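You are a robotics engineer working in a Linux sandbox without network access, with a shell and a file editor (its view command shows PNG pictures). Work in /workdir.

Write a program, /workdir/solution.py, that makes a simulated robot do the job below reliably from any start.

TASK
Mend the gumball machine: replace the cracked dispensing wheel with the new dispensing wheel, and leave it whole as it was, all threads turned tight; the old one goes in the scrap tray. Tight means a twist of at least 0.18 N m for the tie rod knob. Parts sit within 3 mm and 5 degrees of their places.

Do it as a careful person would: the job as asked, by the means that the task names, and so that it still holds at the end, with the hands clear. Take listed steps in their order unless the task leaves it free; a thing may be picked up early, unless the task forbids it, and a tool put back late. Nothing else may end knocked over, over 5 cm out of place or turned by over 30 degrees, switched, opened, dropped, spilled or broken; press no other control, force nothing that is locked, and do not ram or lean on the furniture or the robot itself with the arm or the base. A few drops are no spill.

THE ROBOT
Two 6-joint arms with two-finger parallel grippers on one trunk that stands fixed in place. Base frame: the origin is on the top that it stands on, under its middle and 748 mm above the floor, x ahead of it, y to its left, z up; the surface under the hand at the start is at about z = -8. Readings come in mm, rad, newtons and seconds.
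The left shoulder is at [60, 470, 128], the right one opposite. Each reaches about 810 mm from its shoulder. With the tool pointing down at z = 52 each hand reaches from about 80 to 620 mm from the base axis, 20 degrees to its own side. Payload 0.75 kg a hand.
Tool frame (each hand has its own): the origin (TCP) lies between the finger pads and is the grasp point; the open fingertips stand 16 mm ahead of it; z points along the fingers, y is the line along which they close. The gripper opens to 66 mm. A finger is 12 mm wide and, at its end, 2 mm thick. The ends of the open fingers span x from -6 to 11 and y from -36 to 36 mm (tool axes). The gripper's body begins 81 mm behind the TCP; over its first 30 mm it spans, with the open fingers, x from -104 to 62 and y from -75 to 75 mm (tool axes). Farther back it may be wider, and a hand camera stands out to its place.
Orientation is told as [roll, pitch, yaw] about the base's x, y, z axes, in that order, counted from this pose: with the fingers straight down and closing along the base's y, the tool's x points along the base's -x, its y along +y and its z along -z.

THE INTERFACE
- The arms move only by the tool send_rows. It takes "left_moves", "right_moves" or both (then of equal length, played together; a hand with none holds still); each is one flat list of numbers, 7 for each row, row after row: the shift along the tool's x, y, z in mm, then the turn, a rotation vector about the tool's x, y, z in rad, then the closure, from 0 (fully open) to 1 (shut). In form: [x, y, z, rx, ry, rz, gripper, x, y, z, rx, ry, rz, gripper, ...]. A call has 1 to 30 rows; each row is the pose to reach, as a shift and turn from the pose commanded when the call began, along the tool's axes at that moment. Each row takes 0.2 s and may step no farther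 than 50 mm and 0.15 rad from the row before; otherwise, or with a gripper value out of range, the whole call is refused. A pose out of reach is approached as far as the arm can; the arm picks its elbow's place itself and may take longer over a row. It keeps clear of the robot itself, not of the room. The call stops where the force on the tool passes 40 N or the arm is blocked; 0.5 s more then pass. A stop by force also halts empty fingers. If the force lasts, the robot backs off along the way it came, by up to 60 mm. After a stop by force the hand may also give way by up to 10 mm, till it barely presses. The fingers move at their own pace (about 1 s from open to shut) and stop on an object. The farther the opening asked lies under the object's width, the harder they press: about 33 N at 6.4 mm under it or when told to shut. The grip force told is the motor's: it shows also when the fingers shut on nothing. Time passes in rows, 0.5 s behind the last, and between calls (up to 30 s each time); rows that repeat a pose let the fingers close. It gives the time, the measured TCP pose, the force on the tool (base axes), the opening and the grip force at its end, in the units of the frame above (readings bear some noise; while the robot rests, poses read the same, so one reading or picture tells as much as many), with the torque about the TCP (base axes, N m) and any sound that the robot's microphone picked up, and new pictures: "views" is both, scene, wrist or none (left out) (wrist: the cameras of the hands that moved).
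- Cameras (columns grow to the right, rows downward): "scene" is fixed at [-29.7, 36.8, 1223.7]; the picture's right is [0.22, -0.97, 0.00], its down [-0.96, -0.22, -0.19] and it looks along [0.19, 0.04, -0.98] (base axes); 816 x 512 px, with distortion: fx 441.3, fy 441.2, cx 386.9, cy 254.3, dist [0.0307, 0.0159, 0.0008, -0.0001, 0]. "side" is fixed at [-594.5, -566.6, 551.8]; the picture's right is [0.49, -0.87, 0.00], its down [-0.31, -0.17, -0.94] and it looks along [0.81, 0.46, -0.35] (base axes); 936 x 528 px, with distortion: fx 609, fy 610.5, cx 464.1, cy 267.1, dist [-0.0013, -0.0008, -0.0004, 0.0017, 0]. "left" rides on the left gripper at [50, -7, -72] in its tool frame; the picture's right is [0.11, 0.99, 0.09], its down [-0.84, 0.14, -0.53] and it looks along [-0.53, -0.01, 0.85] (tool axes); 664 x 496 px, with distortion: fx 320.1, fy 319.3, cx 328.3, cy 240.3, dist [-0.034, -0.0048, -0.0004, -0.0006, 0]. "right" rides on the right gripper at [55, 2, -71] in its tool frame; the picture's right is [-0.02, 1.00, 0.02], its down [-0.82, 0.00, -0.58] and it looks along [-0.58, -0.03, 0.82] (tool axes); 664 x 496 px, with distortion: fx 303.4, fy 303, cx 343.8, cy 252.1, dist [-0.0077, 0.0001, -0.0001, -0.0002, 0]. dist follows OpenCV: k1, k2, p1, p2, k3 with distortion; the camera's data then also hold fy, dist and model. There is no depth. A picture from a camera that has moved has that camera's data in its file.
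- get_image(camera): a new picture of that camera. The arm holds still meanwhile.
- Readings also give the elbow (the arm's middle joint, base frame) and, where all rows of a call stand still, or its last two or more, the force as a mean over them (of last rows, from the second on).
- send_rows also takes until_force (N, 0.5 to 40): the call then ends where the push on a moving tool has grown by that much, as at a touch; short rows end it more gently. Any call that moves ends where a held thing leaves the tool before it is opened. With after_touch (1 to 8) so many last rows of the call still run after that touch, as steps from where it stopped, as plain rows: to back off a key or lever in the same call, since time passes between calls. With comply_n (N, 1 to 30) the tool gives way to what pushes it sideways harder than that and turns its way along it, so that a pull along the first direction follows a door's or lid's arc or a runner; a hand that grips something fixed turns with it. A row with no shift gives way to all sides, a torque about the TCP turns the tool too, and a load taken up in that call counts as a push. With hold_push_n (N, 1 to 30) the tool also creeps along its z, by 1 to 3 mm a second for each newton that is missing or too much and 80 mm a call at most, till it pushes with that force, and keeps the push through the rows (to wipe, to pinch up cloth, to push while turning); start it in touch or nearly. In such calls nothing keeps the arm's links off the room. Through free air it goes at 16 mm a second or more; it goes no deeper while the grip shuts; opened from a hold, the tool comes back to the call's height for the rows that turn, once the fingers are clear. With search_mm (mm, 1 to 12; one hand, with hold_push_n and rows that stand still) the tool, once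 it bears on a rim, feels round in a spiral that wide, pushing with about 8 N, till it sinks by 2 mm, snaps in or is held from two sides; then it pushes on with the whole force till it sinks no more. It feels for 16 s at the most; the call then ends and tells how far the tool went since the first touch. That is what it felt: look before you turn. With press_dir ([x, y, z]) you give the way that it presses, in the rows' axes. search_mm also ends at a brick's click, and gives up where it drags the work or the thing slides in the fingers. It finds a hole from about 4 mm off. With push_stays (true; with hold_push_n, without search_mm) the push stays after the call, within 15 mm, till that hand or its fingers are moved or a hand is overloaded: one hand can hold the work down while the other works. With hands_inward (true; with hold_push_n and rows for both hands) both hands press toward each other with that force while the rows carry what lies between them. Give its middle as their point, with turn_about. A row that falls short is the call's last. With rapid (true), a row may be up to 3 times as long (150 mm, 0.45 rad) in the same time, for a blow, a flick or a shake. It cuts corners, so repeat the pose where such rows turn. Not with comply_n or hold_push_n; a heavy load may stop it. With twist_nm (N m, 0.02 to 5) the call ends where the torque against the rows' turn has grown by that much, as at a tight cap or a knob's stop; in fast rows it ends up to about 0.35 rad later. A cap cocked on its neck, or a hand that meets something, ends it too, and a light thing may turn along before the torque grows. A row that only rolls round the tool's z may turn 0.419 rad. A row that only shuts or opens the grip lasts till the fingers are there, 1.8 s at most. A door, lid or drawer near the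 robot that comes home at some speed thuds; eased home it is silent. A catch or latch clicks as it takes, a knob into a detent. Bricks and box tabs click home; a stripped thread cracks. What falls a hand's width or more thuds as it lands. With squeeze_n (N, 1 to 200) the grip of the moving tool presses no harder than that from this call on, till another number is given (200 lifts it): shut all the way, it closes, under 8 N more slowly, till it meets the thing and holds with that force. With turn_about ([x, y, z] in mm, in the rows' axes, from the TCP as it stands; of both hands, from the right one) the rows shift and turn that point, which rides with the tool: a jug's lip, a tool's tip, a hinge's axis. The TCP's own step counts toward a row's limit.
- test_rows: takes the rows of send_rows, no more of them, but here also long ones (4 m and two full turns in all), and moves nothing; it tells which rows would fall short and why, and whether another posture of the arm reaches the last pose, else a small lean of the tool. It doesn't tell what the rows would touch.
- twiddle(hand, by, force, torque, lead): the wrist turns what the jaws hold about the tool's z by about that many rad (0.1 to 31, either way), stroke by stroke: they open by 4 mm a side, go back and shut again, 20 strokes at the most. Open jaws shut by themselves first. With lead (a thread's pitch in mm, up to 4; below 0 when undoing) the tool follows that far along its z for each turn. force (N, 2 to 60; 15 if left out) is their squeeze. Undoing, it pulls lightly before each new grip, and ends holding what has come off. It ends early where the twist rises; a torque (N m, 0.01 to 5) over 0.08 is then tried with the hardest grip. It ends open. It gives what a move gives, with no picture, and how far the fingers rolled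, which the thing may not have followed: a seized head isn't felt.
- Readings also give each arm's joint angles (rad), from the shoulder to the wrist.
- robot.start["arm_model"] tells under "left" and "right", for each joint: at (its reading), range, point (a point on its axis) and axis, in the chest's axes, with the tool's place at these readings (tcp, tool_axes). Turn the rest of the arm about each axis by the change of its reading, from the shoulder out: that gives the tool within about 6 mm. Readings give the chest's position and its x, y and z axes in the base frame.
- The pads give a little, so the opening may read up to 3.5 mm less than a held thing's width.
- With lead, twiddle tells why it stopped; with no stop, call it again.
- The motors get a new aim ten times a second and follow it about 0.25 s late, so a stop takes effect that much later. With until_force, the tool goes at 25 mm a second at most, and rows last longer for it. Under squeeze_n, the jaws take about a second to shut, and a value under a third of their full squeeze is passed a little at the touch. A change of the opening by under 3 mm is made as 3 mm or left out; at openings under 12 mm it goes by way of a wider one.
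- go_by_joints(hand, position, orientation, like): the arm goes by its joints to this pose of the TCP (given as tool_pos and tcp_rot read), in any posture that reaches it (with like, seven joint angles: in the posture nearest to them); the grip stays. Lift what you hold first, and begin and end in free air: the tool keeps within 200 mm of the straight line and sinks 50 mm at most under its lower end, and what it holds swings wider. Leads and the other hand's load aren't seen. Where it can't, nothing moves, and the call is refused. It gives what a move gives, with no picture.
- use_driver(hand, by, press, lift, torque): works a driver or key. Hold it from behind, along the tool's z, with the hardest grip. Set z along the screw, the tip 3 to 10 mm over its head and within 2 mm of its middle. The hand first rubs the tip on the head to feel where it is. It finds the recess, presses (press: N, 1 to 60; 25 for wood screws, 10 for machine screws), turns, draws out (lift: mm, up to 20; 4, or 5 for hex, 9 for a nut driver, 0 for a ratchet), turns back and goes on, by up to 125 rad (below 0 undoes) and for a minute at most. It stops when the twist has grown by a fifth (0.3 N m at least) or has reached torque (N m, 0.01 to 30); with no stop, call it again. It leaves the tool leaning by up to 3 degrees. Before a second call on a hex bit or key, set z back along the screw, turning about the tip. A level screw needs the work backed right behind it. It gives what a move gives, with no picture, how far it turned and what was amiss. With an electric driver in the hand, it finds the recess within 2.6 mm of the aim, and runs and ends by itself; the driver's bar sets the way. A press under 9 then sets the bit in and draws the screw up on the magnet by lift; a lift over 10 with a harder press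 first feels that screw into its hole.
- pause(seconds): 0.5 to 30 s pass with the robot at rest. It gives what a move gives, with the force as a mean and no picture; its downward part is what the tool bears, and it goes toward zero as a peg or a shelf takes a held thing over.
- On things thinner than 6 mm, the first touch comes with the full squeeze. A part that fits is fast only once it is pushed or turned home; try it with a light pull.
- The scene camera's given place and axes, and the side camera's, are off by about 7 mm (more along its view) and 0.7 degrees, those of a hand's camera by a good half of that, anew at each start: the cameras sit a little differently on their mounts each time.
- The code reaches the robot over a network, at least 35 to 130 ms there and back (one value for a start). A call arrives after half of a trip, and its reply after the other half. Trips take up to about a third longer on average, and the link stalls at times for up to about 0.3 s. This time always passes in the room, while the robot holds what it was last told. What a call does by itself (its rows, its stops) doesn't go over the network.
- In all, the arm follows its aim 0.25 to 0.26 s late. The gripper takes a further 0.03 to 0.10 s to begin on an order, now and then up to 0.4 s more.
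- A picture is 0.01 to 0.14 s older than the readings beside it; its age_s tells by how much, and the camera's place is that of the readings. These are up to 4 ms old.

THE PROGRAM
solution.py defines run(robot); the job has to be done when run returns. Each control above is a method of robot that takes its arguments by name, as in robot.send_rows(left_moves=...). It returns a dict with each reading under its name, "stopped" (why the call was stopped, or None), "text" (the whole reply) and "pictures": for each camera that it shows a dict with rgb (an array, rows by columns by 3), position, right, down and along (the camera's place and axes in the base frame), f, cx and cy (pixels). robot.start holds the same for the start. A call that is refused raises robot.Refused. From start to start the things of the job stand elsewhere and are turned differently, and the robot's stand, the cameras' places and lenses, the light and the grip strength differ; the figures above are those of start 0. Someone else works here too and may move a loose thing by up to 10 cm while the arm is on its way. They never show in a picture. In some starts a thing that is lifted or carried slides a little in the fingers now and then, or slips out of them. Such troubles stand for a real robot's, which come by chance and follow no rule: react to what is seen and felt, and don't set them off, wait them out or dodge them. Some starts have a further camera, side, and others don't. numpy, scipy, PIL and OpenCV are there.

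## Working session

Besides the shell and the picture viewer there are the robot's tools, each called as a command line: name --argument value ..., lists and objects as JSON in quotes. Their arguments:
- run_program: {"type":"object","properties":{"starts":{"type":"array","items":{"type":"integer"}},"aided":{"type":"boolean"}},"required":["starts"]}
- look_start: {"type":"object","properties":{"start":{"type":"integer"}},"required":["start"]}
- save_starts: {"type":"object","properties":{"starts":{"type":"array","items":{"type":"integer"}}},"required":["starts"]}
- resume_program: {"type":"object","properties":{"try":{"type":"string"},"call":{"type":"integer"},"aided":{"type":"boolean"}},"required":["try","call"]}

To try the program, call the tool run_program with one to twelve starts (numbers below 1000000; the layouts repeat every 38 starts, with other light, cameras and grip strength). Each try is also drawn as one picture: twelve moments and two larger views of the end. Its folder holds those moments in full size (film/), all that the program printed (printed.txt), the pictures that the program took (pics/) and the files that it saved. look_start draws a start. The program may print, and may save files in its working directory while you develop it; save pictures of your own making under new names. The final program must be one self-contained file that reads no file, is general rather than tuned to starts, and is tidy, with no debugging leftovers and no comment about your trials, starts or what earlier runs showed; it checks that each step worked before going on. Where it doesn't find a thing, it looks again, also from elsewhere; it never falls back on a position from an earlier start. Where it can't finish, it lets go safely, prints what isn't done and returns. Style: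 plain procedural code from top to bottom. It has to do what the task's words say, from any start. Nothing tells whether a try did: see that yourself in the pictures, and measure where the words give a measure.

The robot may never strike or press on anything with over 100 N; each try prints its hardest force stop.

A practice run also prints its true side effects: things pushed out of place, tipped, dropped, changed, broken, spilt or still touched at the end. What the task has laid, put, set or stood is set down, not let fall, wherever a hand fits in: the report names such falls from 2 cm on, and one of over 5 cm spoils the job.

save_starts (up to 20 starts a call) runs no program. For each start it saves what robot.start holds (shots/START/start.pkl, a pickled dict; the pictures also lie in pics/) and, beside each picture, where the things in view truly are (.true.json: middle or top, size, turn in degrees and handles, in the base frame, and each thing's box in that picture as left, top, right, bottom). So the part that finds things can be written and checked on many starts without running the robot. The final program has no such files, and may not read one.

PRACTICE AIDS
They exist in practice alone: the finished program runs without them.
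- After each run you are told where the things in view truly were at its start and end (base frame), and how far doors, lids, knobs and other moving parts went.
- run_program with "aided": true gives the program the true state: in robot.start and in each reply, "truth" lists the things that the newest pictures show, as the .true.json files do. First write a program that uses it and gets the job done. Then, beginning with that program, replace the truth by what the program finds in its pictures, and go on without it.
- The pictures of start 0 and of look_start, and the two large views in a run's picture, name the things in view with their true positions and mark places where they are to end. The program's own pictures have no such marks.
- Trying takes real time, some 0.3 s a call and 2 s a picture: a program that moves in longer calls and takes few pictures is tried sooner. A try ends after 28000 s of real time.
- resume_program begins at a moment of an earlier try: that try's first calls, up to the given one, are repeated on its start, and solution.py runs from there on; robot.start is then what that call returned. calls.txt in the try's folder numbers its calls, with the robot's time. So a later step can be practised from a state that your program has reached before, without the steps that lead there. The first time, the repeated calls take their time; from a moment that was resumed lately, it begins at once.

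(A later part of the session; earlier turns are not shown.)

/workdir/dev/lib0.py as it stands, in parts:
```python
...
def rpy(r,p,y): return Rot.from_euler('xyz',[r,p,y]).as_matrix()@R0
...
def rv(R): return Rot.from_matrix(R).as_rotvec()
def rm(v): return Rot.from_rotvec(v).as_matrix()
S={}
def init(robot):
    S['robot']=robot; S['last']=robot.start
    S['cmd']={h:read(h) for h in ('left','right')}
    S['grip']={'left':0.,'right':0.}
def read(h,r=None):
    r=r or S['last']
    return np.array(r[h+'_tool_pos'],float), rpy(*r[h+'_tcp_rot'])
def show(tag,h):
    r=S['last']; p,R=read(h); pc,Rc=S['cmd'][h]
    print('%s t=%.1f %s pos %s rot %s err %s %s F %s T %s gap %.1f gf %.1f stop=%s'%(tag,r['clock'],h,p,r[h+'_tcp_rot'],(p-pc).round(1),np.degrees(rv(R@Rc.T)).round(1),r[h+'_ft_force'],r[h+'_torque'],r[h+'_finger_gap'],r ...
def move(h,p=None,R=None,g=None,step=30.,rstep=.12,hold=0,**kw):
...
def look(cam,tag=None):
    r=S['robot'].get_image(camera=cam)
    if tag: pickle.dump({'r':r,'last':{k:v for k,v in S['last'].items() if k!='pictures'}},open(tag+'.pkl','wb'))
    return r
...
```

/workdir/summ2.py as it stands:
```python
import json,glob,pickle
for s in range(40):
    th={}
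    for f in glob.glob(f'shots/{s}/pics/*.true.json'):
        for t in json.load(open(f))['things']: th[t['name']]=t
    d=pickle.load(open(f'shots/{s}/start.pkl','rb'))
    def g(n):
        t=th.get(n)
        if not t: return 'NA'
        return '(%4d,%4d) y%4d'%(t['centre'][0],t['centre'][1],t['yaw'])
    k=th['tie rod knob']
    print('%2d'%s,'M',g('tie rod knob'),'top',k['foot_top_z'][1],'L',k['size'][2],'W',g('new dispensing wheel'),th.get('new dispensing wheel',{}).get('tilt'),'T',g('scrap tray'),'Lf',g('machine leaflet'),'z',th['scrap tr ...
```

run_program --starts '[0]' --aided true

```text
start 0: the program ran to its end; ended at 22 s after 22 calls; force stops 0; side effects: none; picture: runs/003_start0/film.png
truly, at the start (base frame, mm): new dispensing wheel middle [32.0, -213.0, 9.0], turned -104.0 degrees; machine globe middle [196.0, -27.0, 161.0], turned -96.0 degrees; machine lid middle [196.0, -27.0, 227.0], turned -96.0 degrees; tie rod knob middle [196.0, -27.0, 186.0], turned -96.0 degrees; cracked dispensing wheel middle [196.0, -27.0, 102.0], turned -96.0 degrees; gum scrap top [213.0, -340.0, -4.0], turned -79.0 degrees; scrap tray middle [213.0, -340.0, 9.0], turned -79.0 degrees; machine leaflet middle [538.0, -232.0, 117.0], turned -98.0 degrees
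truly, at the end (base frame, mm): new dispensing wheel middle [32.0, -213.0, 9.0], turned -104.0 degrees; machine globe middle [196.0, -27.0, 161.0], turned -96.0 degrees; machine lid middle [196.0, -27.0, 227.0], turned -96.0 degrees; tie rod knob middle [196.0, -27.0, 186.0], turned -96.0 degrees; cracked dispensing wheel middle [196.0, -27.0, 102.0], turned -96.0 degrees; gum scrap top [213.0, -340.0, -4.0], turned -79.0 degrees; machine body middle [191.0, -27.0, 57.0], turned -96.0 degrees; scrap tray middle [213.0, -340.0, 9.0], turned -79.0 degrees; machine leaflet middle [538.0, -232.0, 117.0], turned -98.0 degrees
eft_grasp_force: 0.2
left_joint angles: [0.005, -0.333, 0.0, 1.592, -0.007, 1.901, 0.005]
left_elbow: [18.1, 470.1, 431.1]
right_tool_pos: [184.3, -37.6, 325.7]
right_tcp_rot: [-0.009, 0.009, 1.293]
right_ft_force: [-2.4, -7.4, -4.8]
right_torque: [0.03, -0.03, -0.02]
right_finger_gap: 65.9
right_grasp_force: 0.0
right_joint angles: [1.295, 0.536, 0.0, 0.435, -0.012, 2.182, -0.007]
right_elbow: [115.8, -274.1, 356.1]
right hand out of reach, approached as far as the arm can: row 9 (row 9: joint 5 at its end (1 is at the shoulder); short by 15.0 mm and 0.017 rad)
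right joints allow a turn about the tool's z of: [2.967, -2.967]
chest position: [0.0, -0.0, 127.9]
chest axes: [[1.0, 0.0, 0.0], [0.0, 1.0, 0.0], [0.0, 0.0, 1.0]]
right hand would fall short: row 1, 2, 3 (row 1: joint 5 at its end (1 is at the shoulder); short by 99.0 mm and 0.0 rad; no clear posture reaches the last pose from here)
c t=16.1 right pos [ 141.5 -189.6  326.2] rot [-0.01, 0.009, 1.29] err [-8.5 -9.6 -3.8] [-0.7 -0.4  1.1] F [-0.3, 3.4, 2.1] T [-0.08, 0.01, 0.0] gap 65.9 gf 0.2 stop=None
c t=17.8 right pos [ 152.5 -152.7  236. ] rot [-0.016, -0.585, 1.299] err [ -7.5 -12.7  -4. ] [-1.  -0.5  1.1] F [0.8, 2.7, 1.4] T [-0.03, -0.03, -0.01] gap 65.9 gf 0.2 stop=None
c t=21.5 left pos [212.3  45.6 322.2] rot [0.012, 0.018, -1.1] err [16.3 72.6 -7.8] [ 1.2 -0.3 11.5] F [-2.8, 8.1, -5.0] T [-0.03, -0.04, 0.09] gap 65.9 gf 0.0 stop=None
clock: 21.5
left_tool_pos: [212.3, 45.6, 322.2]
left_tcp_rot: [0.012, 0.018, -1.1]
left_ft_force: [-2.8, 8.1, -5.0]
left_torque: [-0.03, -0.04, 0.09]
left_finger_gap: 65.9
left_grasp_force: 0.0
left_joint angles: [1.23, 0.543, 0.0, 0.433, -0.012, 2.185, 0.124]
left_elbow: [128.9, 276.1, 354.1]
left hand out of reach, approached as far as the arm can: row 15 (row 15: joint 5 at its end (1 is at the shoulder); short by 15.0 mm and 0.035 rad)
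right_tool_pos: [152.5, -152.7, 235.6]
right_tcp_rot: [-0.016, -0.588, 1.299]
right_ft_force: [0.8, 3.5, 1.4]
right_torque: [-0.12, 0.0, 0.03]
right_finger_gap: 65.9
right_grasp_force: 0.1
right_joint angles: [1.295, -0.459, 0.0, 2.101, -0.017, 0.911, 0.009]
right_elbow: [38.0, -546.0, 422.8]
left joints allow a turn about the tool's z of: [3.142, -2.793]
chest position: [0.0, -0.0, 127.9]
chest axes: [[1.0, 0.0, 0.0], [0.0, 1.0, 0.0], [0.0, 0.0, 1.0]]
left hand would fall short: row 1, 2, 3, 4 (row 1: joint 5 at its end (1 is at the shoulder); short by 49.0 mm and 0.0 rad; no clear posture reaches the last pose from here)
```

```bash
cd /workdir && ls -R runs/003_start0 | head -70; cat runs/003_start0/calls.txt | cut -c1-200 | head -30; head -c 5000 runs/003_start0/printed.txt | tail -c 3300
```

```text
runs/003_start0:
calls.txt
film
film.png
leaf.pkl
leaf2.pkl
m1.pkl
m2.pkl
m3.pkl
m4.pkl
m5.pkl
m6.pkl
pics
printed.txt
solution.py
w1.pkl
w2.pkl

runs/003_start0/film:
00_0s.png
01_0s.png
02_6s.png
03_6s.png
04_12s.png
05_12s.png
06_18s.png
07_18s.png
08_22s.png
09_22s.png
10_22s.png
11_22s.png

runs/003_start0/pics:
000_left.json
000_left.png
000_right.json
000_right.png
000_scene.json
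000_scene.png
000_side.json
000_side.png
002_right.json
002_right.png
004_right.json
004_right.png
008_right.json
008_right.png
010_right.json
010_right.png
014_right.json
014_right.png
019_right.json
019_right.png
022_left.json
022_left.png
023_right.json
023_right.png
024_side.json
024_side.png
025_scene.json
025_scene.png
1 1.8 s send_rows
2 1.9 s get_image
3 3.5 s send_rows
4 3.5 s get_image
5 5.5 s send_rows
6 7.9 s send_rows
7 8.0 s get_image
8 9.3 s send_rows
9 9.4 s get_image
10 11.8 s send_rows
11 14.2 s send_rows
12 14.3 s get_image
13 14.4 s test_rows
14 16.1 s send_rows
15 17.8 s send_rows
16 17.9 s get_image
17 21.5 s send_rows
18 21.5 s test_rows
19 21.6 s get_image
20 21.7 s get_image
21 21.8 s get_image
22 21.9 s get_image
, -531.0, 427.2]
right joints allow a turn about the tool's z of: [1.745, -4.189]
chest position: [0.0, -0.0, 127.9]
chest axes: [[1.0, 0.0, 0.0], [0.0, 1.0, 0.0], [0.0, 0.0, 1.0]]
dict_keys(['stopped', 'text', 'clock', 'left_tool_pos', 'left_tcp_rot', 'left_ft_force', 'left_torque', 'left_finger_gap', 'left_grasp_force', 'left_joint angles', 'left_elbow', 'right_tool_pos', 'right_tcp_rot', 'right_ft_force', 'right_torque', 'right_finger_gap', 'right_grasp_force', 'right_joint angles', 'right_elbow', "right joints allow a turn about the tool's z of", 'chest position', 'chest axes', 'truth', 'pictures'])
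a t=1.8 right pos [ 198.1 -250.7  331.6] rot [0.001, -0.452, 0.0] err [-1.9 -0.7  1.6] [ 0.1 -0.1  0. ] F [-0.9, 0.1, 2.1] T [-0.09, 0.1, 0.03] gap 65.9 gf 0.0 stop=None
taken
dict_keys(['stopped', 'text', 'taken', 'truth', 'pictures'])
a t=3.5 right pos [ 327.9 -231.9  267.4] rot [-0.012, -0.449, 0.0] err [-2.1 -1.9 -2.6] [-0.6  0.1 -0.3] F [-2.5, -2.1, -2.6] T [-0.03, -0.01, -0.12] gap 65.9 gf 0.1 stop=None
b t=5.5 right pos [ 201.9 -249.6  325.4] rot [-0.021, 0.012, 0.487] err [ 1.9  0.4 -4.6] [-1.4  0.  -0.7] F [0.8, 0.4, -2.8] T [-0.02, -0.05, -0.11] gap 65.9 gf 0.1 stop=None
b t=7.9 right pos [  34.6 -214.   200.1] rot [-0.014, 0.005, 1.562] err [ 2.6 -1.   0.1] [-0.3 -0.8 -0.5] F [0.7, 0.9, 0.2] T [-0.06, -0.06, -0.08] gap 65.9 gf 0.1 stop=None
b t=9.3 right pos [  34.9 -213.5   81. ] rot [-0.012, 0.004, 1.565] err [ 2.9 -0.5  1. ] [-0.2 -0.7 -0.3] F [-0.4, 0.6, 2.2] T [-0.01, 0.01, -0.02] gap 65.9 gf 0.1 stop=None
b t=11.8 right pos [  32.9 -214.   324.5] rot [-0.014, 0.014, 1.566] err [ 0.9 -1.  -5.5] [-0.8 -0.8 -0.2] F [1.1, -3.2, -2.6] T [0.04, 0.02, -0.03] gap 65.9 gf 0.1 stop=None
c t=14.2 right pos [184.3 -37.6 325.7] rot [-0.009, 0.009, 1.293] err [-11.7 -10.6  -4.3] [-0.6 -0.3  1.3] F [-2.4, -7.4, -4.8] T [0.03, -0.03, -0.02] gap 65.9 gf 0.0 stop=None
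clock: 14.2
left_tool_pos: [300.1, 469.9, 323.4]
left_tcp_rot: [0.005, 0.018, 0.002]
left_ft_force: [1.2, 0.7, 0.4]
left_torque: [-0.02, 0.07, 0.0]
left_finger_gap: 65.9
left_grasp_force: 0.2
left_joint angles: [0.005, -0.333, 0.0, 1.592, -0.007, 1.901, 0.005]
left_elbow: [18.1, 470.1, 431.1]
right_tool_pos: [184.3, -37.6, 325.7]
right_tcp_rot: [-0.009, 0.009, 1.293]
right_ft_force: [-2.4, -7.4, -4.8]
right_torque: [0.03, -0.03, -0.02]
right_finger_gap: 65.9
right_grasp_force: 0.0
right_joint angles: [1.295, 0.536, 0.0, 0.435, -0.012, 2.182, -0.007]
right_elbow: [115.8, -274.1, 356.1]
right hand out of reach, approached as far as the arm can: row 9 (row 9: joint 5 at its end (1 is at the shoulder); short by 15.0 mm and 0.017 rad)
right joints allow a turn about the tool's z of: [2.967, -2.967]
chest position: [0.0, -0.0, 127.9]
chest axes: [[1.0, 0.0, 0.0], [0.0, 1.0, 0.0], [0.0, 0.0, 1.0]]
right hand would fall short: row 1, 2, 3 (row 1: joint 5 at its end (1 is at the shoulder); short by 99.0 mm and 0.0 rad; no clear posture reaches the last pose from here)
c t=16.1 right pos [ 141.5 -189.6  326.2] rot [-0.01, 0.009, 1.29] err [-8.5 -9.6 -3.8] [-0.7 -0.4  1.1] F [-0.3, 3.4, 2.1] T [-0.08, 0.01, 0.0] gap 65.9 gf 0.2 stop=None
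c t=17.8 right pos [ 152.5 -152.7  236. ] rot [-0.016, -0.585, 1.299] err [ -7.5 -12.7  -4. ] [-1.  -0.5  1.1] F [0.8, 2.7, 1.4] T [-0.03, -0.03, -0.01] g
```

```bash
cd /workdir && cat > mont.py <<'E'
import sys
from PIL import Image, ImageDraw
# usage: mont.py out cols width files...
out,cols,w=sys.argv[1],int(sys.argv[2]),int(sys.argv[3]); fs=sys.argv[4:]
h=w*3//4
W=Image.new('RGB',(w*cols,h*((len(fs)+cols-1)//cols)))
for i,f in enumerate(fs):
    box=None
    if ':' in f: f,b=f.split(':'); box=tuple(map(int,b.split(',')))
    im=Image.open(f).convert('RGB')
    if box: im=im.crop(box)
    k=min(w/im.width,h/im.height)
    im=im.resize((int(im.width*k),int(im.height*k)),Image.LANCZOS)
    ImageDraw.Draw(im).text((2,2),f.replace('runs/','').replace('pics/',''),fill=(255,255,0))
    W.paste(im,((i%cols)*w,(i//cols)*h))
W.save(out)
E
P=runs/003_start0/pics; python3 mont.py pics/c.png 2 664 $P/004_right.png $P/010_right.png $P/014_right.png $P/019_right.png $P/022_left.png $P/024_side.png
```

```text
(no output)
```

View /workdir/pics/c.png

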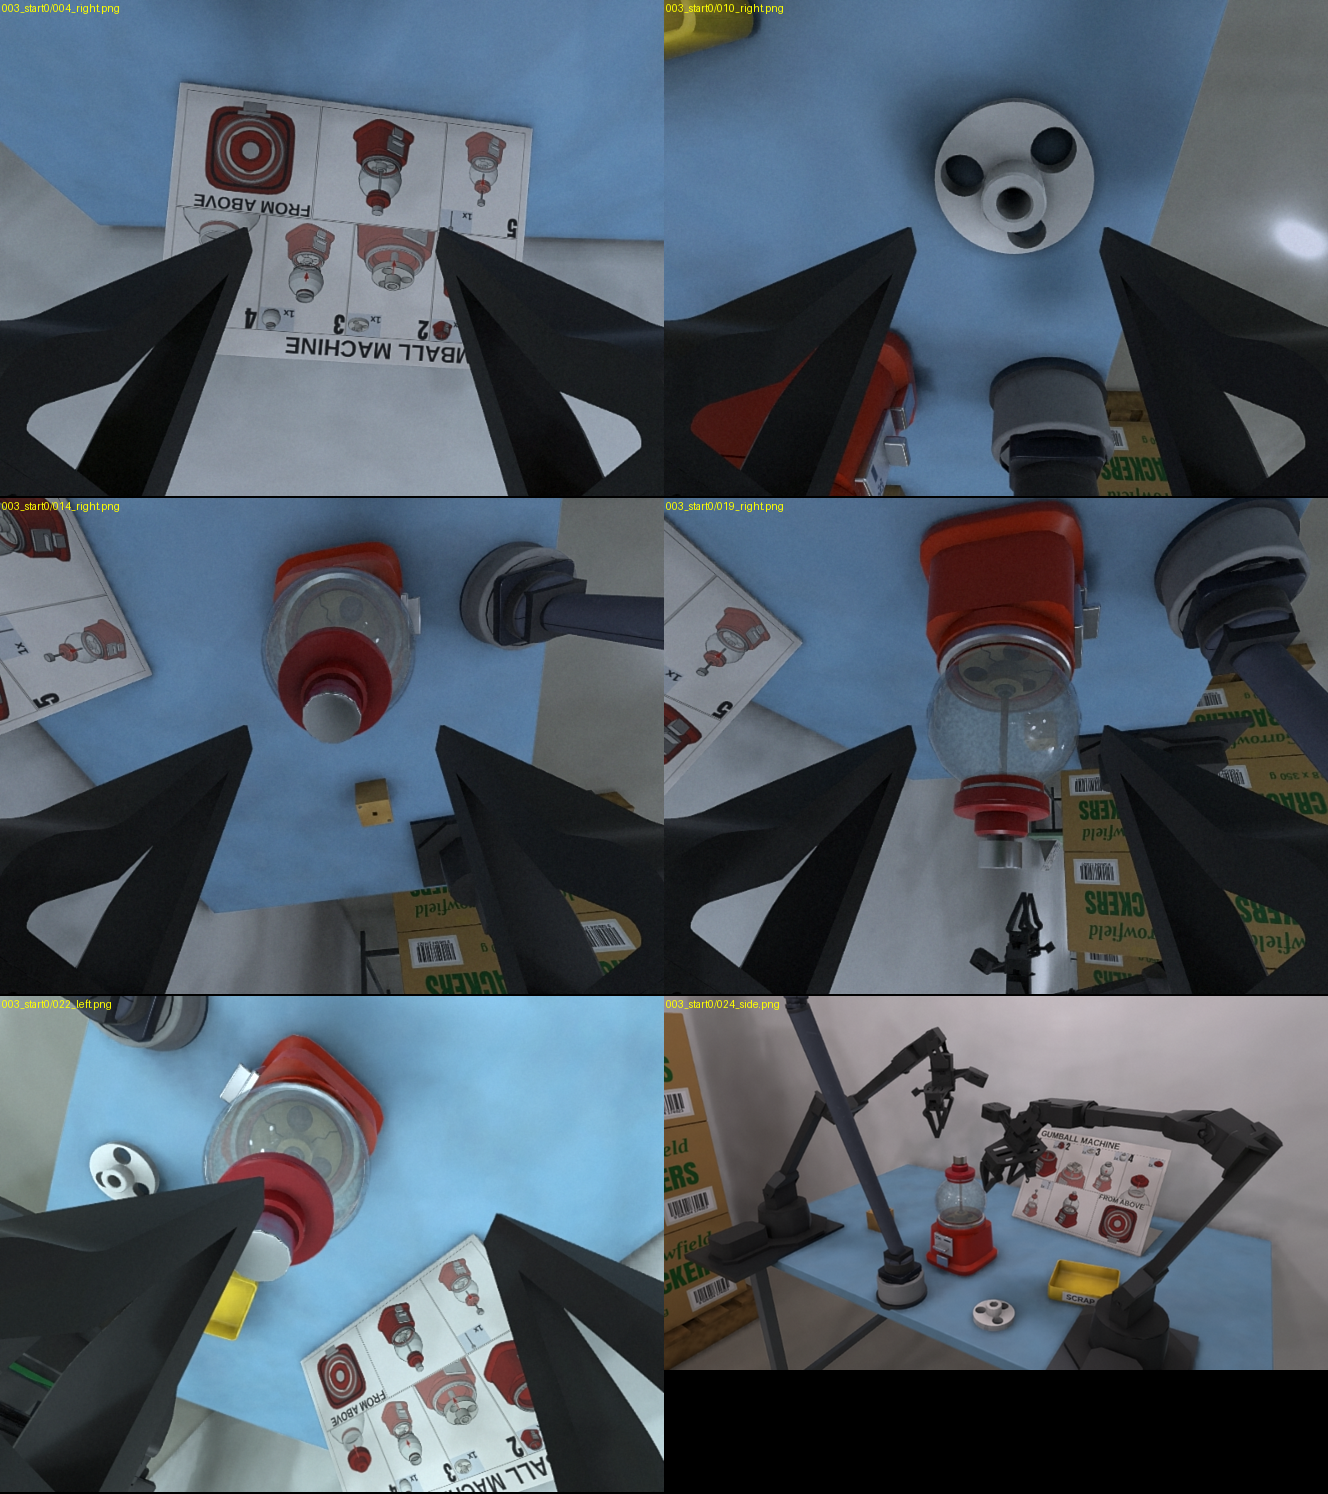

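```bash
cd /workdir
cat > dev/kin.py <<'E'
def fk(h,q,frames=False):
    m=S['model'][h]; R=np.eye(3); t=np.zeros(3); ax=[];pt=[]
    for j in range(7):
        a=np.array(m['axis'][j]); p=np.array(m['point'][j])+[0,0,127.9]
        if j==2: continue
        a=a/np.linalg.norm(a)
        ax.append(R@a); pt.append(R@p+t)
        Rj=rm(a*(q[j-(j>2)]-m['at'][j])); t=t+R@(p-Rj@p); R=R@Rj
    P=R@(np.array(m['tcp'])+[0,0,127.9])+t; Rt=R@Rot.from_matrix(np.array(m['tool_axes']).T).as_matrix()
    if frames: return P,Rt,np.array([np.r_[np.cross(a,P-p),a] for a,p in zip(ax,pt)]).T
    return P,Rt
def ik(h,p,R,q):
    q=np.array(q,float)
    for i in range(100):
        P,Rt,J=fk(h,q,True); e=np.r_[p-P,rv(R@Rt.T)*300]; J[3:]*=300
        if np.abs(e).max()<1e-3: break
        d=np.linalg.solve(J.T@J+4*np.eye(6),J.T@e); q+=d*min(1,.3/np.abs(d).max())
    return q,np.abs(e).max()
def joints(h,r=None):
    r=r or S['last']; return np.delete(r[h+'_joint angles'],2)
def radial(h,p,lean=0.,roll=0.):
    sy=470 if h=='left' else -470
    return rpy(0,-lean,np.arctan2(p[1]-sy,p[0]-60))@rm([0,0,roll])
E
cat > dev/e2.py <<'E'
def run(robot):
    init(robot); S['model']=robot.start['arm_model']
    rng=np.random.default_rng(0); log=[]
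    for h,sg in (('left',1),('right',-1)):
        home=np.array([250,sg*330,350.])
        move(h,home,radial(h,home))
        n=0
        while n<26:
            p=np.array([rng.uniform(150,300),sg*rng.uniform(0,300),rng.uniform(320,420)])
            if n>=14: p=np.array([rng.uniform(120,280),sg*rng.uniform(200,300),rng.uniform(120,300)])
            if n==13: p=np.array([200,sg*250,330.])
            R=radial(h,p,rng.uniform(0,.7),rng.uniform(-.5,.5)-sg*.3)@rm([rng.uniform(-.15,.15),0,0])
            q,e=ik(h,p,R,joints(h))
            if e>.1 or q[4]>2.05 or q[2]<.5 or q[4]<.5: continue
            n+=1
            r=move(h,p,R,hold=2); show(str(n),h)
            if 'reach' in r['text']: print(r['text'])
            pic=look(h)
            log.append(dict(h=h,cmd=(p,R),r={k:v for k,v in r.items() if k!='pictures'},pic=pic['pictures'][h]))
        move(h,home,radial(h,home))
    pickle.dump(dict(log=log,start=robot.start),open('log.pkl','wb'))
E
cat dev/lib0.py dev/kin.py dev/e2.py > solution.py
```

```text
(no output)
```

run_program --starts '[0,2,16]' --aided true

```text
start 0: the program ran to its end; ended at 121 s after 108 calls; force stops 0; side effects: none; picture: runs/004_start0/film.png
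truly, at the start (base frame, mm): new dispensing wheel middle [32.0, -213.0, 9.0], turned -104.0 degrees; machine globe middle [196.0, -27.0, 161.0], turned -96.0 degrees; machine lid middle [196.0, -27.0, 227.0], turned -96.0 degrees; tie rod knob middle [196.0, -27.0, 186.0], turned -96.0 degrees; cracked dispensing wheel middle [196.0, -27.0, 102.0], turned -96.0 degrees; gum scrap top [213.0, -340.0, -4.0], turned -79.0 degrees; scrap tray middle [213.0, -340.0, 9.0], turned -79.0 degrees; machine leaflet middle [538.0, -232.0, 117.0], turned -98.0 degrees
truly, at the end (base frame, mm): new dispensing wheel middle [32.0, -213.0, 9.0], turned -104.0 degrees; machine globe middle [196.0, -27.0, 161.0], turned -96.0 degrees; machine lid middle [196.0, -27.0, 227.0], turned -96.0 degrees; tie rod knob middle [196.0, -27.0, 186.0], turned -96.0 degrees; cracked dispensing wheel middle [196.0, -27.0, 102.0], turned -96.0 degrees; gum scrap top [213.0, -340.0, -4.0], turned -79.0 degrees; scrap tray middle [213.0, -340.0, 9.0], turned -79.0 degrees; machine leaflet middle [538.0, -232.0, 117.0], turned -98.0 degrees; machine body middle [191.0, -27.0, 57.0], turned -96.0 degrees
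6, 0.04] gap 65.9 gf 0.2 stop=None
13 t=90.7 right pos [ 276.2 -129.6  413.8] rot [0.148, -0.639, 0.625] err [-0.4 -2.4 -4.2] [-0.7 -0.1 -0.4] F [-1.3, -2.6, -4.2] T [-0.02, 0.02, -0.05] gap 65.9 gf 0.1 stop=None
14 t=93.0 right pos [ 201.5 -249.7  329. ] rot [-0.038, -0.485, 0.89] err [ 1.5  0.3 -1. ] [-0.4 -0.2 -0.6] F [2.1, 2.1, 1.9] T [0.08, 0.03, 0.0] gap 65.9 gf 0.1 stop=None
15 t=95.0 right pos [ 134.  -248.5  196.6] rot [0.215, -0.272, 0.854] err [ 2.2 -0.9 -0.5] [-0.6 -0.5 -0.3] F [0.7, 1.4, 1.6] T [-0.07, 0.03, -0.02] gap 65.9 gf 0.0 stop=None
16 t=97.1 right pos [ 263.8 -256.8  128.9] rot [0.096, -0.467, 0.4] err [0.3 1.5 1.7] [ 0.1 -0.3  0.6] F [-0.6, 0.6, 2.0] T [-0.05, 0.06, 0.02] gap 65.9 gf 0.1 stop=None
17 t=99.2 right pos [ 178.1 -221.2  183.4] rot [0.093, -0.496, 0.864] err [ 2.  -4.1 -7.1] [-1.2 -0.1 -0.6] F [-0.1, -0.3, -2.7] T [0.04, -0.03, 0.0] gap 65.9 gf 0.1 stop=None
18 t=101.2 right pos [ 150.1 -288.   215.5] rot [0.33, -0.256, 0.402] err [-0.4 -1.7 -6.1] [-0.9 -0.3  0.7] F [-0.1, 0.4, -2.6] T [0.06, -0.12, 0.05] gap 65.9 gf 0.1 stop=None
19 t=103.5 right pos [ 226.7 -236.5  180.4] rot [-0.005, -0.665, 0.948] err [-1.3 -0.2  1. ] [ 0.2 -0.2 -0.1] F [-0.8, 0.0, 2.5] T [-0.04, 0.14, -0.05] gap 65.9 gf 0.1 stop=None
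20 t=105.3 right pos [ 244.1 -258.2  156.7] rot [-0.142, -0.377, 1.054] err [-2.2 -2.5 -3.3] [-0.3  0.1 -0.3] F [-2.2, -1.3, -1.3] T [0.08, 0.03, -0.03] gap 65.9 gf 0.0 stop=None
21 t=107.3 right pos [ 132.9 -228.6  219.2] rot [0.05, -0.193, 0.478] err [ 1.1 -4.  -4.2] [-1.1 -0.6 -0.1] F [0.4, -3.1, -2.2] T [0.09, -0.07, 0.03] gap 65.9 gf 0.0 stop=None
22 t=109.8 right pos [ 141.2 -231.1  248. ] rot [0.167, -0.621, 1.073] err [-0.6  0.2 -0.9] [-0.4 -0.5 -0. ] F [-0.5, 1.8, 2.2] T [-0.09, -0.01, -0.07] gap 65.9 gf 0.1 stop=None
23 t=111.9 right pos [ 164.5 -208.6  123.9] rot [-0.157, -0.402, 1.217] err [ 3.5 -1.3  0.7] [-0.4 -0.4 -0. ] F [0.9, 0.1, 2.7] T [-0.05, 0.04, 0.0] gap 65.9 gf 0.0 stop=None
24 t=113.9 right pos [ 156.4 -276.5  230.6] rot [-0.029, -0.489, 1.243] err [-0.8 -1.6 -5.3] [-1.  -0.1 -0.2] F [-1.3, -0.4, -2.6] T [0.05, -0.07, -0.06] gap 65.9 gf 0.0 stop=None
25 t=116.4 right pos [ 152.6 -295.3  148.7] rot [0.401, -0.478, 0.379] err [ 1.6 -0.8 -0.6] [-0.3 -0.4 -0.2] F [2.5, 0.8, 1.9] T [-0.05, 0.04, 0.01] gap 65.9 gf 0.1 stop=None
26 t=118.4 right pos [ 252.5 -277.4  239.3] rot [0.496, -0.504, 0.068] err [-1.4 -1.6 -5.1] [-0.5  0.1  0.4] F [-2.0, -0.1, -2.8] T [0.01, -0.06, 0.0] gap 65.9 gf 0.1 stop=None

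start 2: the program ran to its end; ended at 122 s after 108 calls; force stops 0; side effects: none; picture: runs/004_start2/film.png
truly, at the start (base frame, mm): new dispensing wheel middle [12.0, -236.0, 13.0], turned -140.0 degrees; machine globe middle [201.0, -22.0, 153.0], turned -96.0 degrees; machine lid middle [201.0, -22.0, 214.0], turned -96.0 degrees; tie rod knob middle [201.0, -22.0, 176.0], turned -96.0 degrees; cracked dispensing wheel middle [201.0, -22.0, 99.0], turned -96.0 degrees; gum scrap top [254.0, -279.0, 2.0], turned -80.0 degrees; scrap tray middle [254.0, -279.0, 16.0], turned -80.0 degrees; machine leaflet middle [535.0, -266.0, 121.0], turned -97.0 degrees; machine body middle [196.0, -21.0, 58.0], turned -96.0 degrees
truly, at the end (base frame, mm): new dispensing wheel middle [12.0, -236.0, 13.0], turned -140.0 degrees; machine globe middle [201.0, -22.0, 153.0], turned -96.0 degrees; machine lid middle [201.0, -22.0, 214.0], turned -96.0 degrees; tie rod knob middle [201.0, -22.0, 176.0], turned -96.0 degrees; cracked dispensing wheel middle [201.0, -22.0, 99.0], turned -96.0 degrees; gum scrap top [254.0, -279.0, 2.0], turned -80.0 degrees; scrap tray middle [254.0, -279.0, 16.0], turned -80.0 degrees; machine leaflet middle [535.0, -266.0, 121.0], turned -97.0 degrees; machine body middle [196.0, -21.0, 58.0], turned -96.0 degrees
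08, 0.03] gap 66.0 gf 0.1 stop=None
13 t=91.6 right pos [ 277.9 -130.6  415.3] rot [0.15, -0.641, 0.615] err [ 1.3 -3.4 -2.7] [-0.6 -0.1 -0.9] F [-2.0, -3.9, -4.6] T [0.0, -0.01, -0.05] gap 66.0 gf 0.0 stop=None
14 t=93.9 right pos [ 198.2 -250.3  331.2] rot [-0.03, -0.492, 0.888] err [-1.8 -0.3  1.2] [ 0.2 -0.1 -0.5] F [2.3, 1.2, 2.3] T [0.08, 0.03, -0.03] gap 66.0 gf 0.1 stop=None
15 t=96.0 right pos [ 131.3 -245.3  196.5] rot [0.218, -0.279, 0.85] err [-0.5  2.3 -0.6] [-0.1 -0.6 -0.5] F [2.0, 2.8, 2.6] T [-0.07, -0.02, -0.04] gap 66.0 gf 0.0 stop=None
16 t=98.1 right pos [ 263.2 -256.3  128.5] rot [0.099, -0.469, 0.4] err [-0.3  2.   1.3] [ 0.3 -0.3  0.6] F [-0.2, 0.4, 2.2] T [-0.07, 0.03, 0.0] gap 66.0 gf 0.0 stop=None
17 t=100.1 right pos [ 178.  -219.6  183.4] rot [0.094, -0.497, 0.864] err [ 1.9 -2.5 -7.1] [-1.1 -0.1 -0.5] F [0.4, 0.0, -2.6] T [0.1, 0.0, -0.06] gap 66.0 gf 0.0 stop=None
18 t=102.2 right pos [ 149.  -287.7  216.4] rot [0.335, -0.255, 0.396] err [-1.5 -1.4 -5.2] [-0.7 -0.1  0.4] F [-0.5, 0.5, -1.0] T [0.02, -0.02, 0.03] gap 66.0 gf 0.1 stop=None
19 t=104.5 right pos [ 226.1 -236.1  181.9] rot [-0.002, -0.668, 0.946] err [-1.9  0.2  2.5] [ 0.4 -0.2 -0.1] F [-1.0, 1.6, 2.9] T [-0.02, 0.07, -0.02] gap 66.0 gf 0.0 stop=None
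20 t=106.2 right pos [ 242.8 -256.3  157.7] rot [-0.136, -0.381, 1.058] err [-3.5 -0.6 -2.3] [0.  0.3 0.1] F [-2.5, -2.1, -2.1] T [0.05, 0.01, -0.05] gap 66.0 gf 0.1 stop=None
21 t=108.3 right pos [ 133.9 -228.1  220.1] rot [0.058, -0.197, 0.475] err [ 2.1 -3.5 -3.3] [-0.6 -0.6 -0.1] F [-0.6, -2.8, -2.5] T [0.05, -0.03, 0.05] gap 66.0 gf 0.1 stop=None
22 t=110.8 right pos [ 142.1 -230.8  248.2] rot [0.168, -0.621, 1.075] err [ 0.3  0.5 -0.7] [-0.4 -0.5  0.1] F [0.0, 3.2, 2.2] T [-0.07, 0.02, -0.03] gap 66.0 gf 0.1 stop=None
23 t=112.8 right pos [ 165.9 -209.5  123.3] rot [-0.155, -0.412, 1.214] err [ 4.9 -2.2  0.1] [ 0.2 -0.5 -0.2] F [1.8, -0.4, 1.7] T [-0.11, 0.03, 0.02] gap 66.0 gf 0.1 stop=None
24 t=114.9 right pos [ 156.4 -275.1  229.6] rot [-0.028, -0.496, 1.25] err [-0.8 -0.2 -6.3] [-0.6 -0.2  0.2] F [-1.8, 2.9, -1.1] T [0.0, -0.01, -0.08] gap 66.0 gf 0.0 stop=None
25 t=117.4 right pos [ 152.2 -293.6  148.8] rot [0.407, -0.478, 0.382] err [ 1.2  0.9 -0.5] [-0.  -0.3  0.2] F [0.1, 2.5, 1.5] T [-0.09, 0.03, -0.03] gap 66.0 gf 0.1 stop=None
26 t=119.5 right pos [ 252.2 -276.3  240.3] rot [0.506, -0.506, 0.066] err [-1.7 -0.5 -4.1] [ 0.  -0.   0.6] F [-2.1, -1.8, -2.4] T [0.06, -0.08, 0.01] gap 66.0 gf 0.0 stop=None

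start 16: the program ran to its end; ended at 118 s after 108 calls; force stops 0; side effects: none; picture: runs/004_start16/film.png
truly, at the start (base frame, mm): new dispensing wheel middle [81.0, -197.0, 13.0], turned -18.0 degrees; machine globe middle [188.0, -8.0, 159.0], turned -74.0 degrees; machine lid middle [188.0, -8.0, 221.0], turned -74.0 degrees; tie rod knob middle [188.0, -8.0, 182.0], turned -74.0 degrees; cracked dispensing wheel middle [188.0, -8.0, 102.0], turned -74.0 degrees; gum scrap top [223.0, -235.0, 2.0], turned -98.0 degrees; scrap tray middle [223.0, -235.0, 16.0], turned -98.0 degrees; machine leaflet middle [536.0, -185.0, 130.0], turned -103.0 degrees
truly, at the end (base frame, mm): new dispensing wheel middle [81.0, -197.0, 13.0], turned -18.0 degrees; machine globe middle [188.0, -8.0, 159.0], turned -74.0 degrees; machine lid middle [188.0, -8.0, 221.0], turned -74.0 degrees; tie rod knob middle [188.0, -8.0, 182.0], turned -74.0 degrees; cracked dispensing wheel middle [188.0, -8.0, 102.0], turned -74.0 degrees; gum scrap top [223.0, -235.0, 2.0], turned -98.0 degrees; scrap tray middle [223.0, -235.0, 16.0], turned -98.0 degrees; machine leaflet middle [536.0, -185.0, 130.0], turned -103.0 degrees; machine body middle [184.0, -10.0, 60.0], turned -74.0 degrees
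4] gap 66.0 gf 0.1 stop=None
13 t=89.0 right pos [ 275.9 -130.5  415.1] rot [0.152, -0.641, 0.618] err [-0.7 -3.3 -2.9] [-0.5 -0.1 -0.7] F [-1.6, -3.3, -4.3] T [-0.07, 0.07, -0.08] gap 66.0 gf 0.0 stop=None
14 t=91.2 right pos [ 199.2 -250.9  329.5] rot [-0.037, -0.489, 0.895] err [-0.8 -0.9 -0.5] [-0.2 -0.3 -0.3] F [0.8, 0.6, 0.7] T [0.06, -0.01, -0.02] gap 66.0 gf 0.1 stop=None
15 t=93.2 right pos [ 133.8 -248.8  197.4] rot [0.218, -0.281, 0.847] err [ 2.  -1.2  0.3] [-0.1 -0.7 -0.7] F [0.6, -0.5, 2.7] T [-0.1, 0.01, -0.04] gap 66.0 gf 0.1 stop=None
16 t=95.2 right pos [ 263.5 -257.9  129.6] rot [0.092, -0.468, 0.401] err [0.  0.4 2.4] [-0.  -0.4  0.5] F [-0.1, -0.7, 2.4] T [-0.08, 0.08, 0.02] gap 66.0 gf 0.1 stop=None
17 t=97.2 right pos [ 177.  -220.9  183.2] rot [0.094, -0.497, 0.864] err [ 0.9 -3.8 -7.3] [-1.1 -0.1 -0.5] F [0.2, 0.5, -2.5] T [0.06, -0.04, -0.06] gap 66.0 gf 0.1 stop=None
18 t=99.2 right pos [ 149.3 -287.6  216.5] rot [0.339, -0.258, 0.396] err [-1.2 -1.3 -5.1] [-0.4 -0.2  0.5] F [-1.2, 1.7, -1.6] T [0.03, -0.05, -0.02] gap 66.0 gf 0.1 stop=None
19 t=101.5 right pos [ 227.2 -236.1  181.8] rot [-0.009, -0.665, 0.955] err [-0.8  0.2  2.4] [ 0.1 -0.3  0.2] F [-1.1, 0.5, 1.8] T [-0.06, 0.04, -0.04] gap 66.0 gf 0.1 stop=None
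20 t=103.1 right pos [ 243.6 -257.8  157.4] rot [-0.145, -0.38, 1.063] err [-2.7 -2.1 -2.6] [-0.3 -0.1  0.2] F [-1.6, -1.4, -1.9] T [0.08, 0.03, -0.06] gap 66.0 gf 0.0 stop=None
21 t=105.1 right pos [ 132.  -228.7  220.6] rot [0.061, -0.197, 0.479] err [ 0.2 -4.1 -2.8] [-0.4 -0.5  0.1] F [0.6, -2.4, -2.7] T [0.05, -0.03, 0.1] gap 66.0 gf 0.1 stop=None
22 t=107.5 right pos [ 141.5 -231.2  249. ] rot [0.168, -0.623, 1.072] err [-0.3  0.1  0.1] [-0.3 -0.5 -0.1] F [-0.8, 1.4, 3.1] T [-0.07, 0.03, -0.03] gap 66.0 gf 0.0 stop=None
23 t=109.6 right pos [ 162.9 -208.2  126. ] rot [-0.155, -0.408, 1.216] err [ 1.9 -0.9  2.8] [-0.  -0.5 -0.1] F [0.2, 0.0, 1.7] T [-0.1, 0.03, 0.03] gap 66.0 gf 0.1 stop=None
24 t=111.6 right pos [ 156.  -275.8  229.9] rot [-0.03, -0.494, 1.249] err [-1.2 -0.9 -6. ] [-0.7 -0.3  0.1] F [-0.7, 0.6, -3.7] T [0.05, -0.05, -0.03] gap 66.0 gf 0.1 stop=None
25 t=114.0 right pos [ 151.3 -295.   148.8] rot [0.405, -0.48, 0.387] err [ 0.3 -0.5 -0.5] [-0.1 -0.4  0.4] F [-0.9, 2.3, 2.7] T [-0.09, 0.02, -0.03] gap 66.0 gf 0.1 stop=None
26 t=116.0 right pos [ 251.6 -277.4  239.9] rot [0.499, -0.501, 0.068] err [-2.3 -1.6 -4.5] [-0.3  0.3  0.5] F [-1.5, -1.2, -2.9] T [0.02, -0.12, 0.03] gap 66.0 gf 0.1 stop=None
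```

```bash
cd /workdir && cat > an1.py <<'E'
exec(open('dev/lib0.py').read()+open('dev/kin.py').read())
np.set_printoptions(precision=1,suppress=True,linewidth=200)
for s in (0,2,16):
    D=pickle.load(open(f'runs/004_start{s}/log.pkl','rb')); S['model']=D['start']['arm_model']
    for h in ('left','right'):
        L=[l for l in D['log'] if l['h']==h]
        E=[];Q=[];F=[]
        for l in L:
            q=joints(h,l['r']); P,R=fk(h,q); p,Rr=read(h,l['r'])
            F.append(np.r_[P-p,rv(R@Rr.T)*1000])
            qm,_=ik(h,p,Rr,q); qc,_=ik(h,*l['cmd'],q); E.append((qm-qc)*1000); Q.append(qc)
        E=np.array(E);Q=np.array(Q); dq=np.diff(Q,axis=0)
        print(s,h,'fk err',np.mean(F,0),np.std(F,0))
        for j in range(6):
            up=dq[:,j]>.04; dn=dq[:,j]<-.04
            print('   j',j,'up %.1f+-%.1f  down %.1f+-%.1f'%(E[1:][up,j].mean(),E[1:][up,j].std(),E[1:][dn,j].mean(),E[1:][dn,j].std()),end=';' if j%3<2 else '\n')
E
python3 an1.py
```

```text
0 left fk err [-0.  -0.  -0.1  0.4 -0.1 -0. ] [0.3 0.2 0.3 1.3 0.9 0.9]
   j 0 up 3.9+-6.9  down 15.4+-6.5;   j 1 up 0.7+-3.4  down 9.8+-6.2;   j 2 up -1.7+-3.2  down 14.0+-3.0
   j 3 up -16.0+-4.6  down -11.6+-2.6;   j 4 up -1.0+-2.7  down 4.8+-3.2;   j 5 up 0.2+-7.5  down 7.8+-5.6
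0 right fk err [ 0.1  0.  -0.   0.4 -0.6 -0.3] [0.2 0.2 0.3 0.9 0.9 1.1]
   j 0 up 3.3+-5.7  down 11.9+-7.8;   j 1 up -1.6+-4.7  down 5.9+-7.4;   j 2 up -1.9+-4.5  down 9.8+-6.6
   j 3 up -14.2+-6.5  down -7.7+-5.2;   j 4 up 1.4+-4.0  down 2.2+-3.4;   j 5 up -0.9+-6.6  down 10.7+-8.6
2 left fk err [ 0.  -0.1 -0.1  0.1 -0.  -0.2] [0.2 0.2 0.3 1.  1.  1. ]
   j 0 up 3.5+-6.6  down 15.8+-9.5;   j 1 up 0.9+-4.4  down 8.9+-7.7;   j 2 up 0.7+-5.8  down 14.8+-10.8
   j 3 up -16.6+-3.1  down -17.1+-3.0;   j 4 up -4.4+-5.0  down 0.9+-5.1;   j 5 up 4.3+-8.1  down 9.9+-5.8
2 right fk err [-0.   0.1 -0.1  0.  -0.   0. ] [0.3 0.2 0.4 1.2 0.9 0.8]
   j 0 up 0.8+-8.6  down 9.7+-7.5;   j 1 up -6.2+-3.8  down 5.5+-9.3;   j 2 up -3.4+-8.3  down 13.9+-4.7
   j 3 up -11.0+-8.7  down -6.4+-6.6;   j 4 up -2.8+-5.5  down -1.7+-5.7;   j 5 up -1.6+-6.7  down 8.5+-10.1
16 left fk err [-0.   0.  -0.1  0.1 -0.  -0.2] [0.3 0.2 0.3 1.3 1.  1. ]
   j 0 up 4.2+-4.7  down 14.4+-4.7;   j 1 up -0.4+-4.6  down 9.3+-5.4;   j 2 up -2.1+-4.1  down 12.6+-4.8
   j 3 up -13.9+-3.9  down -11.2+-2.9;   j 4 up -0.9+-3.1  down 4.1+-3.5;   j 5 up -1.3+-3.8  down 10.1+-5.4
16 right fk err [ 0.1 -0.1 -0.2 -0.   0.  -0.3] [0.2 0.2 0.3 1.  0.9 1. ]
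   j 0 up 2.4+-4.9  down 7.7+-6.4;   j 1 up -6.1+-2.5  down 2.7+-7.6;   j 2 up -2.2+-5.1  down 15.2+-3.5
   j 3 up -10.2+-8.5  down -7.5+-3.7;   j 4 up -1.9+-4.9  down 2.7+-3.6;   j 5 up -4.1+-4.4  down 7.4+-9.1
```

```bash
cd /workdir && cat > sfm.py <<'E'
import sys
exec(open('dev/lib0.py').read()+open('dev/kin.py').read())
from scipy.sparse import csr_matrix, diags
from scipy.sparse.linalg import spsolve
np.set_printoptions(precision=1,suppress=True,linewidth=200)
def K(p): return np.array([[p['f'],0,p['cx']],[0,p['fy'],p['cy']],[0,0,1]])
def camR(p): return Rot.from_matrix(np.array([p['right'],p['down'],p['along']]).T).as_matrix()
def run(folder):
    D=pickle.load(open(folder+'/log.pkl','rb')); S['model']=D['start']['arm_model']
    L=D['log']; sift=cv2.SIFT_create(1500,contrastThreshold=.02)
    masks={}
    for h in ('left','right'):
        g=np.percentile([l['pic']['rgb'].max(2) for l in L if l['h']==h],70,axis=0)
        masks[h]=cv2.erode((g>75).astype(np.uint8),np.ones((13,13)))
    F=[]
    for l in L:
        p=l['pic']; g=cv2.cvtColor(p['rgb'],cv2.COLOR_RGB2GRAY)
        k,d=sift.detectAndCompute(g,masks[l['h']])
        u=cv2.undistortPoints(np.array([x.pt for x in k])[:,None]-.25,K(p),np.array(p['dist']))[:,0]
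        F.append((u,d))
    N=len(L); Rs=[camR(l['pic']) for l in L]; Ps=[np.array(l['pic']['position'],float) for l in L]
    par={}
    def find(a):
        while par.setdefault(a,a)!=a: a=par[a]
        return a
    bf=cv2.BFMatcher()
    for i in range(N):
        for j in range(i):
            m=[a for a,b in bf.knnMatch(F[i][1],F[j][1],2) if a.distance<.7*b.distance]
            if len(m)<20: continue
            a=np.array([F[i][0][x.queryIdx] for x in m]); b=np.array([F[j][0][x.trainIdx] for x in m])
            E,inl=cv2.findEssentialMat(a,b,np.eye(3),cv2.RANSAC,.999,.7/310)
            if inl is None or inl.sum()<18: continue
            for x,o in zip(m,inl[:,0]):
                if o: par[find((i,x.queryIdx))]=find((j,x.trainIdx))
    tr={}
    for a in list(par): tr.setdefault(find(a),[]).append(a)
    tr=[t for t in tr.values() if len(t)>=3 and len({a for a,b in t})==len(t)]
    X=[];obs=[]
    for t in tr:
        A=np.zeros((3,3));b=np.zeros(3);ds=[]
        for i,k in t:
            d=Rs[i]@np.r_[F[i][0][k],1]; d/=np.linalg.norm(d); M=np.eye(3)-np.outer(d,d); A+=M; b+=M@Ps[i]; ds.append(d)
        x=np.linalg.solve(A+1e-9*np.eye(3),b)
        if np.linalg.eigvalsh(A)[0]/len(t)<.001 or any((x-Ps[i])@d<100 for (i,k),d in zip(t,ds)): continue
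        for i,k in t: obs.append((i,len(X),*F[i][0][k]))
        X.append(x)
    X=np.array(X); obs=np.array(obs); ci=obs[:,0].astype(int); pi=obs[:,1].astype(int); uv=obs[:,2:]
    R=np.array(Rs); P=np.array(Ps); n=len(obs)
    for it in range(40):
        d=X[pi]-P[ci]; c=np.einsum('nji,nj->ni',R[ci],d); r=(c[:,:2]/c[:,2:]-uv)*310
        e=np.linalg.norm(r,axis=1); sc=max(.6,20*.7**it); w=1/np.sqrt(1+(e/sc)**2)/.4
        Jc=np.zeros((n,2,3)); Jc[:,0,0]=Jc[:,1,1]=1/c[:,2]; Jc[:,:,2]=-c[:,:2]/c[:,2:]**2; Jc*=310*w[:,None,None]
        JX=np.einsum('nab,ncb->nac',Jc,R[ci]); Jw=np.cross(JX,d[:,None,:])
        vals=np.concatenate([-JX,Jw,JX],2)
        cols=np.concatenate([ci[:,None]*6+np.arange(6),6*N+pi[:,None]*3+np.arange(3)],1)[:,None,:].repeat(2,1)
        J=csr_matrix((vals.ravel(),(np.arange(2*n).repeat(9),cols.ravel())),shape=(2*n,6*N+3*len(X)))
        pw=np.r_[np.tile([1/20.]*3+[1/.5]*3,N),np.full(3*len(X),1e-3)]**2
        pr=np.r_[np.array([np.r_[P[i]-Ps[i],rv(R[i]@Rs[i].T)] for i in range(N)]).ravel(),np.zeros(3*len(X))]
        dx=spsolve((J.T@J+diags(pw)).tocsc(),-(J.T@(r*w[:,None]).ravel())-pw*pr)
        for i in range(N): P[i]+=dx[6*i:6*i+3]; R[i]=rm(dx[6*i+3:6*i+6])@R[i]
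        X+=dx[6*N:].reshape(-1,3)
    cnt=np.bincount(ci[e<1],minlength=N)
    print(folder,'pts',len(X),'obs',n,'median err',np.median(e),'counts',cnt)
    pickle.dump(dict(R=R,P=P,X=X,cnt=cnt,ci=ci,pi=pi,uv=uv,e=e),open(folder+'/sfm.pkl','wb'))
for f in sys.argv[1:]: run(f)
E
time python3 sfm.py runs/004_start0 runs/004_start2 runs/004_start16
```

```text
runs/004_start0 pts 1043 obs 7064 median err 0.242712813806104 counts [119 120 189 179 210 108 180 160 207 201 195 143 169 104 105  34  62 133 137 147  14  44 165 130  71  76 168  40 108  28 165 140 101 158 169 152  72 223 142 185  19 149  46 122  66  55  68  89  27
 118 108 165]
runs/004_start2 pts 993 obs 6223 median err 0.2621348451289379 counts [ 97 115 136 114 159  77 154 113 146 141 130 108 133 101  86   0  58  75  93 110   1  14 121  68  99  36 138  62  76  49 128 153 107 141 194 137  84 197 105 175  77 167  40 173  60  26 101 104  30
 143 147 159]
runs/004_start16 pts 968 obs 6541 median err 0.27864206569213607 counts [ 96 113 108 120 130  85 129 101 116 140 105 120 132  84 109  39  61  76 112 120  46  78 138 114 116  61 178  33 133  11 117 129 141 187 199 151  40 207 156 182  69 134  70 157  98  65  88  69   0
  90 118 162]
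real	3m11.833s
user	3m20.082s
sys	0m3.208s
```

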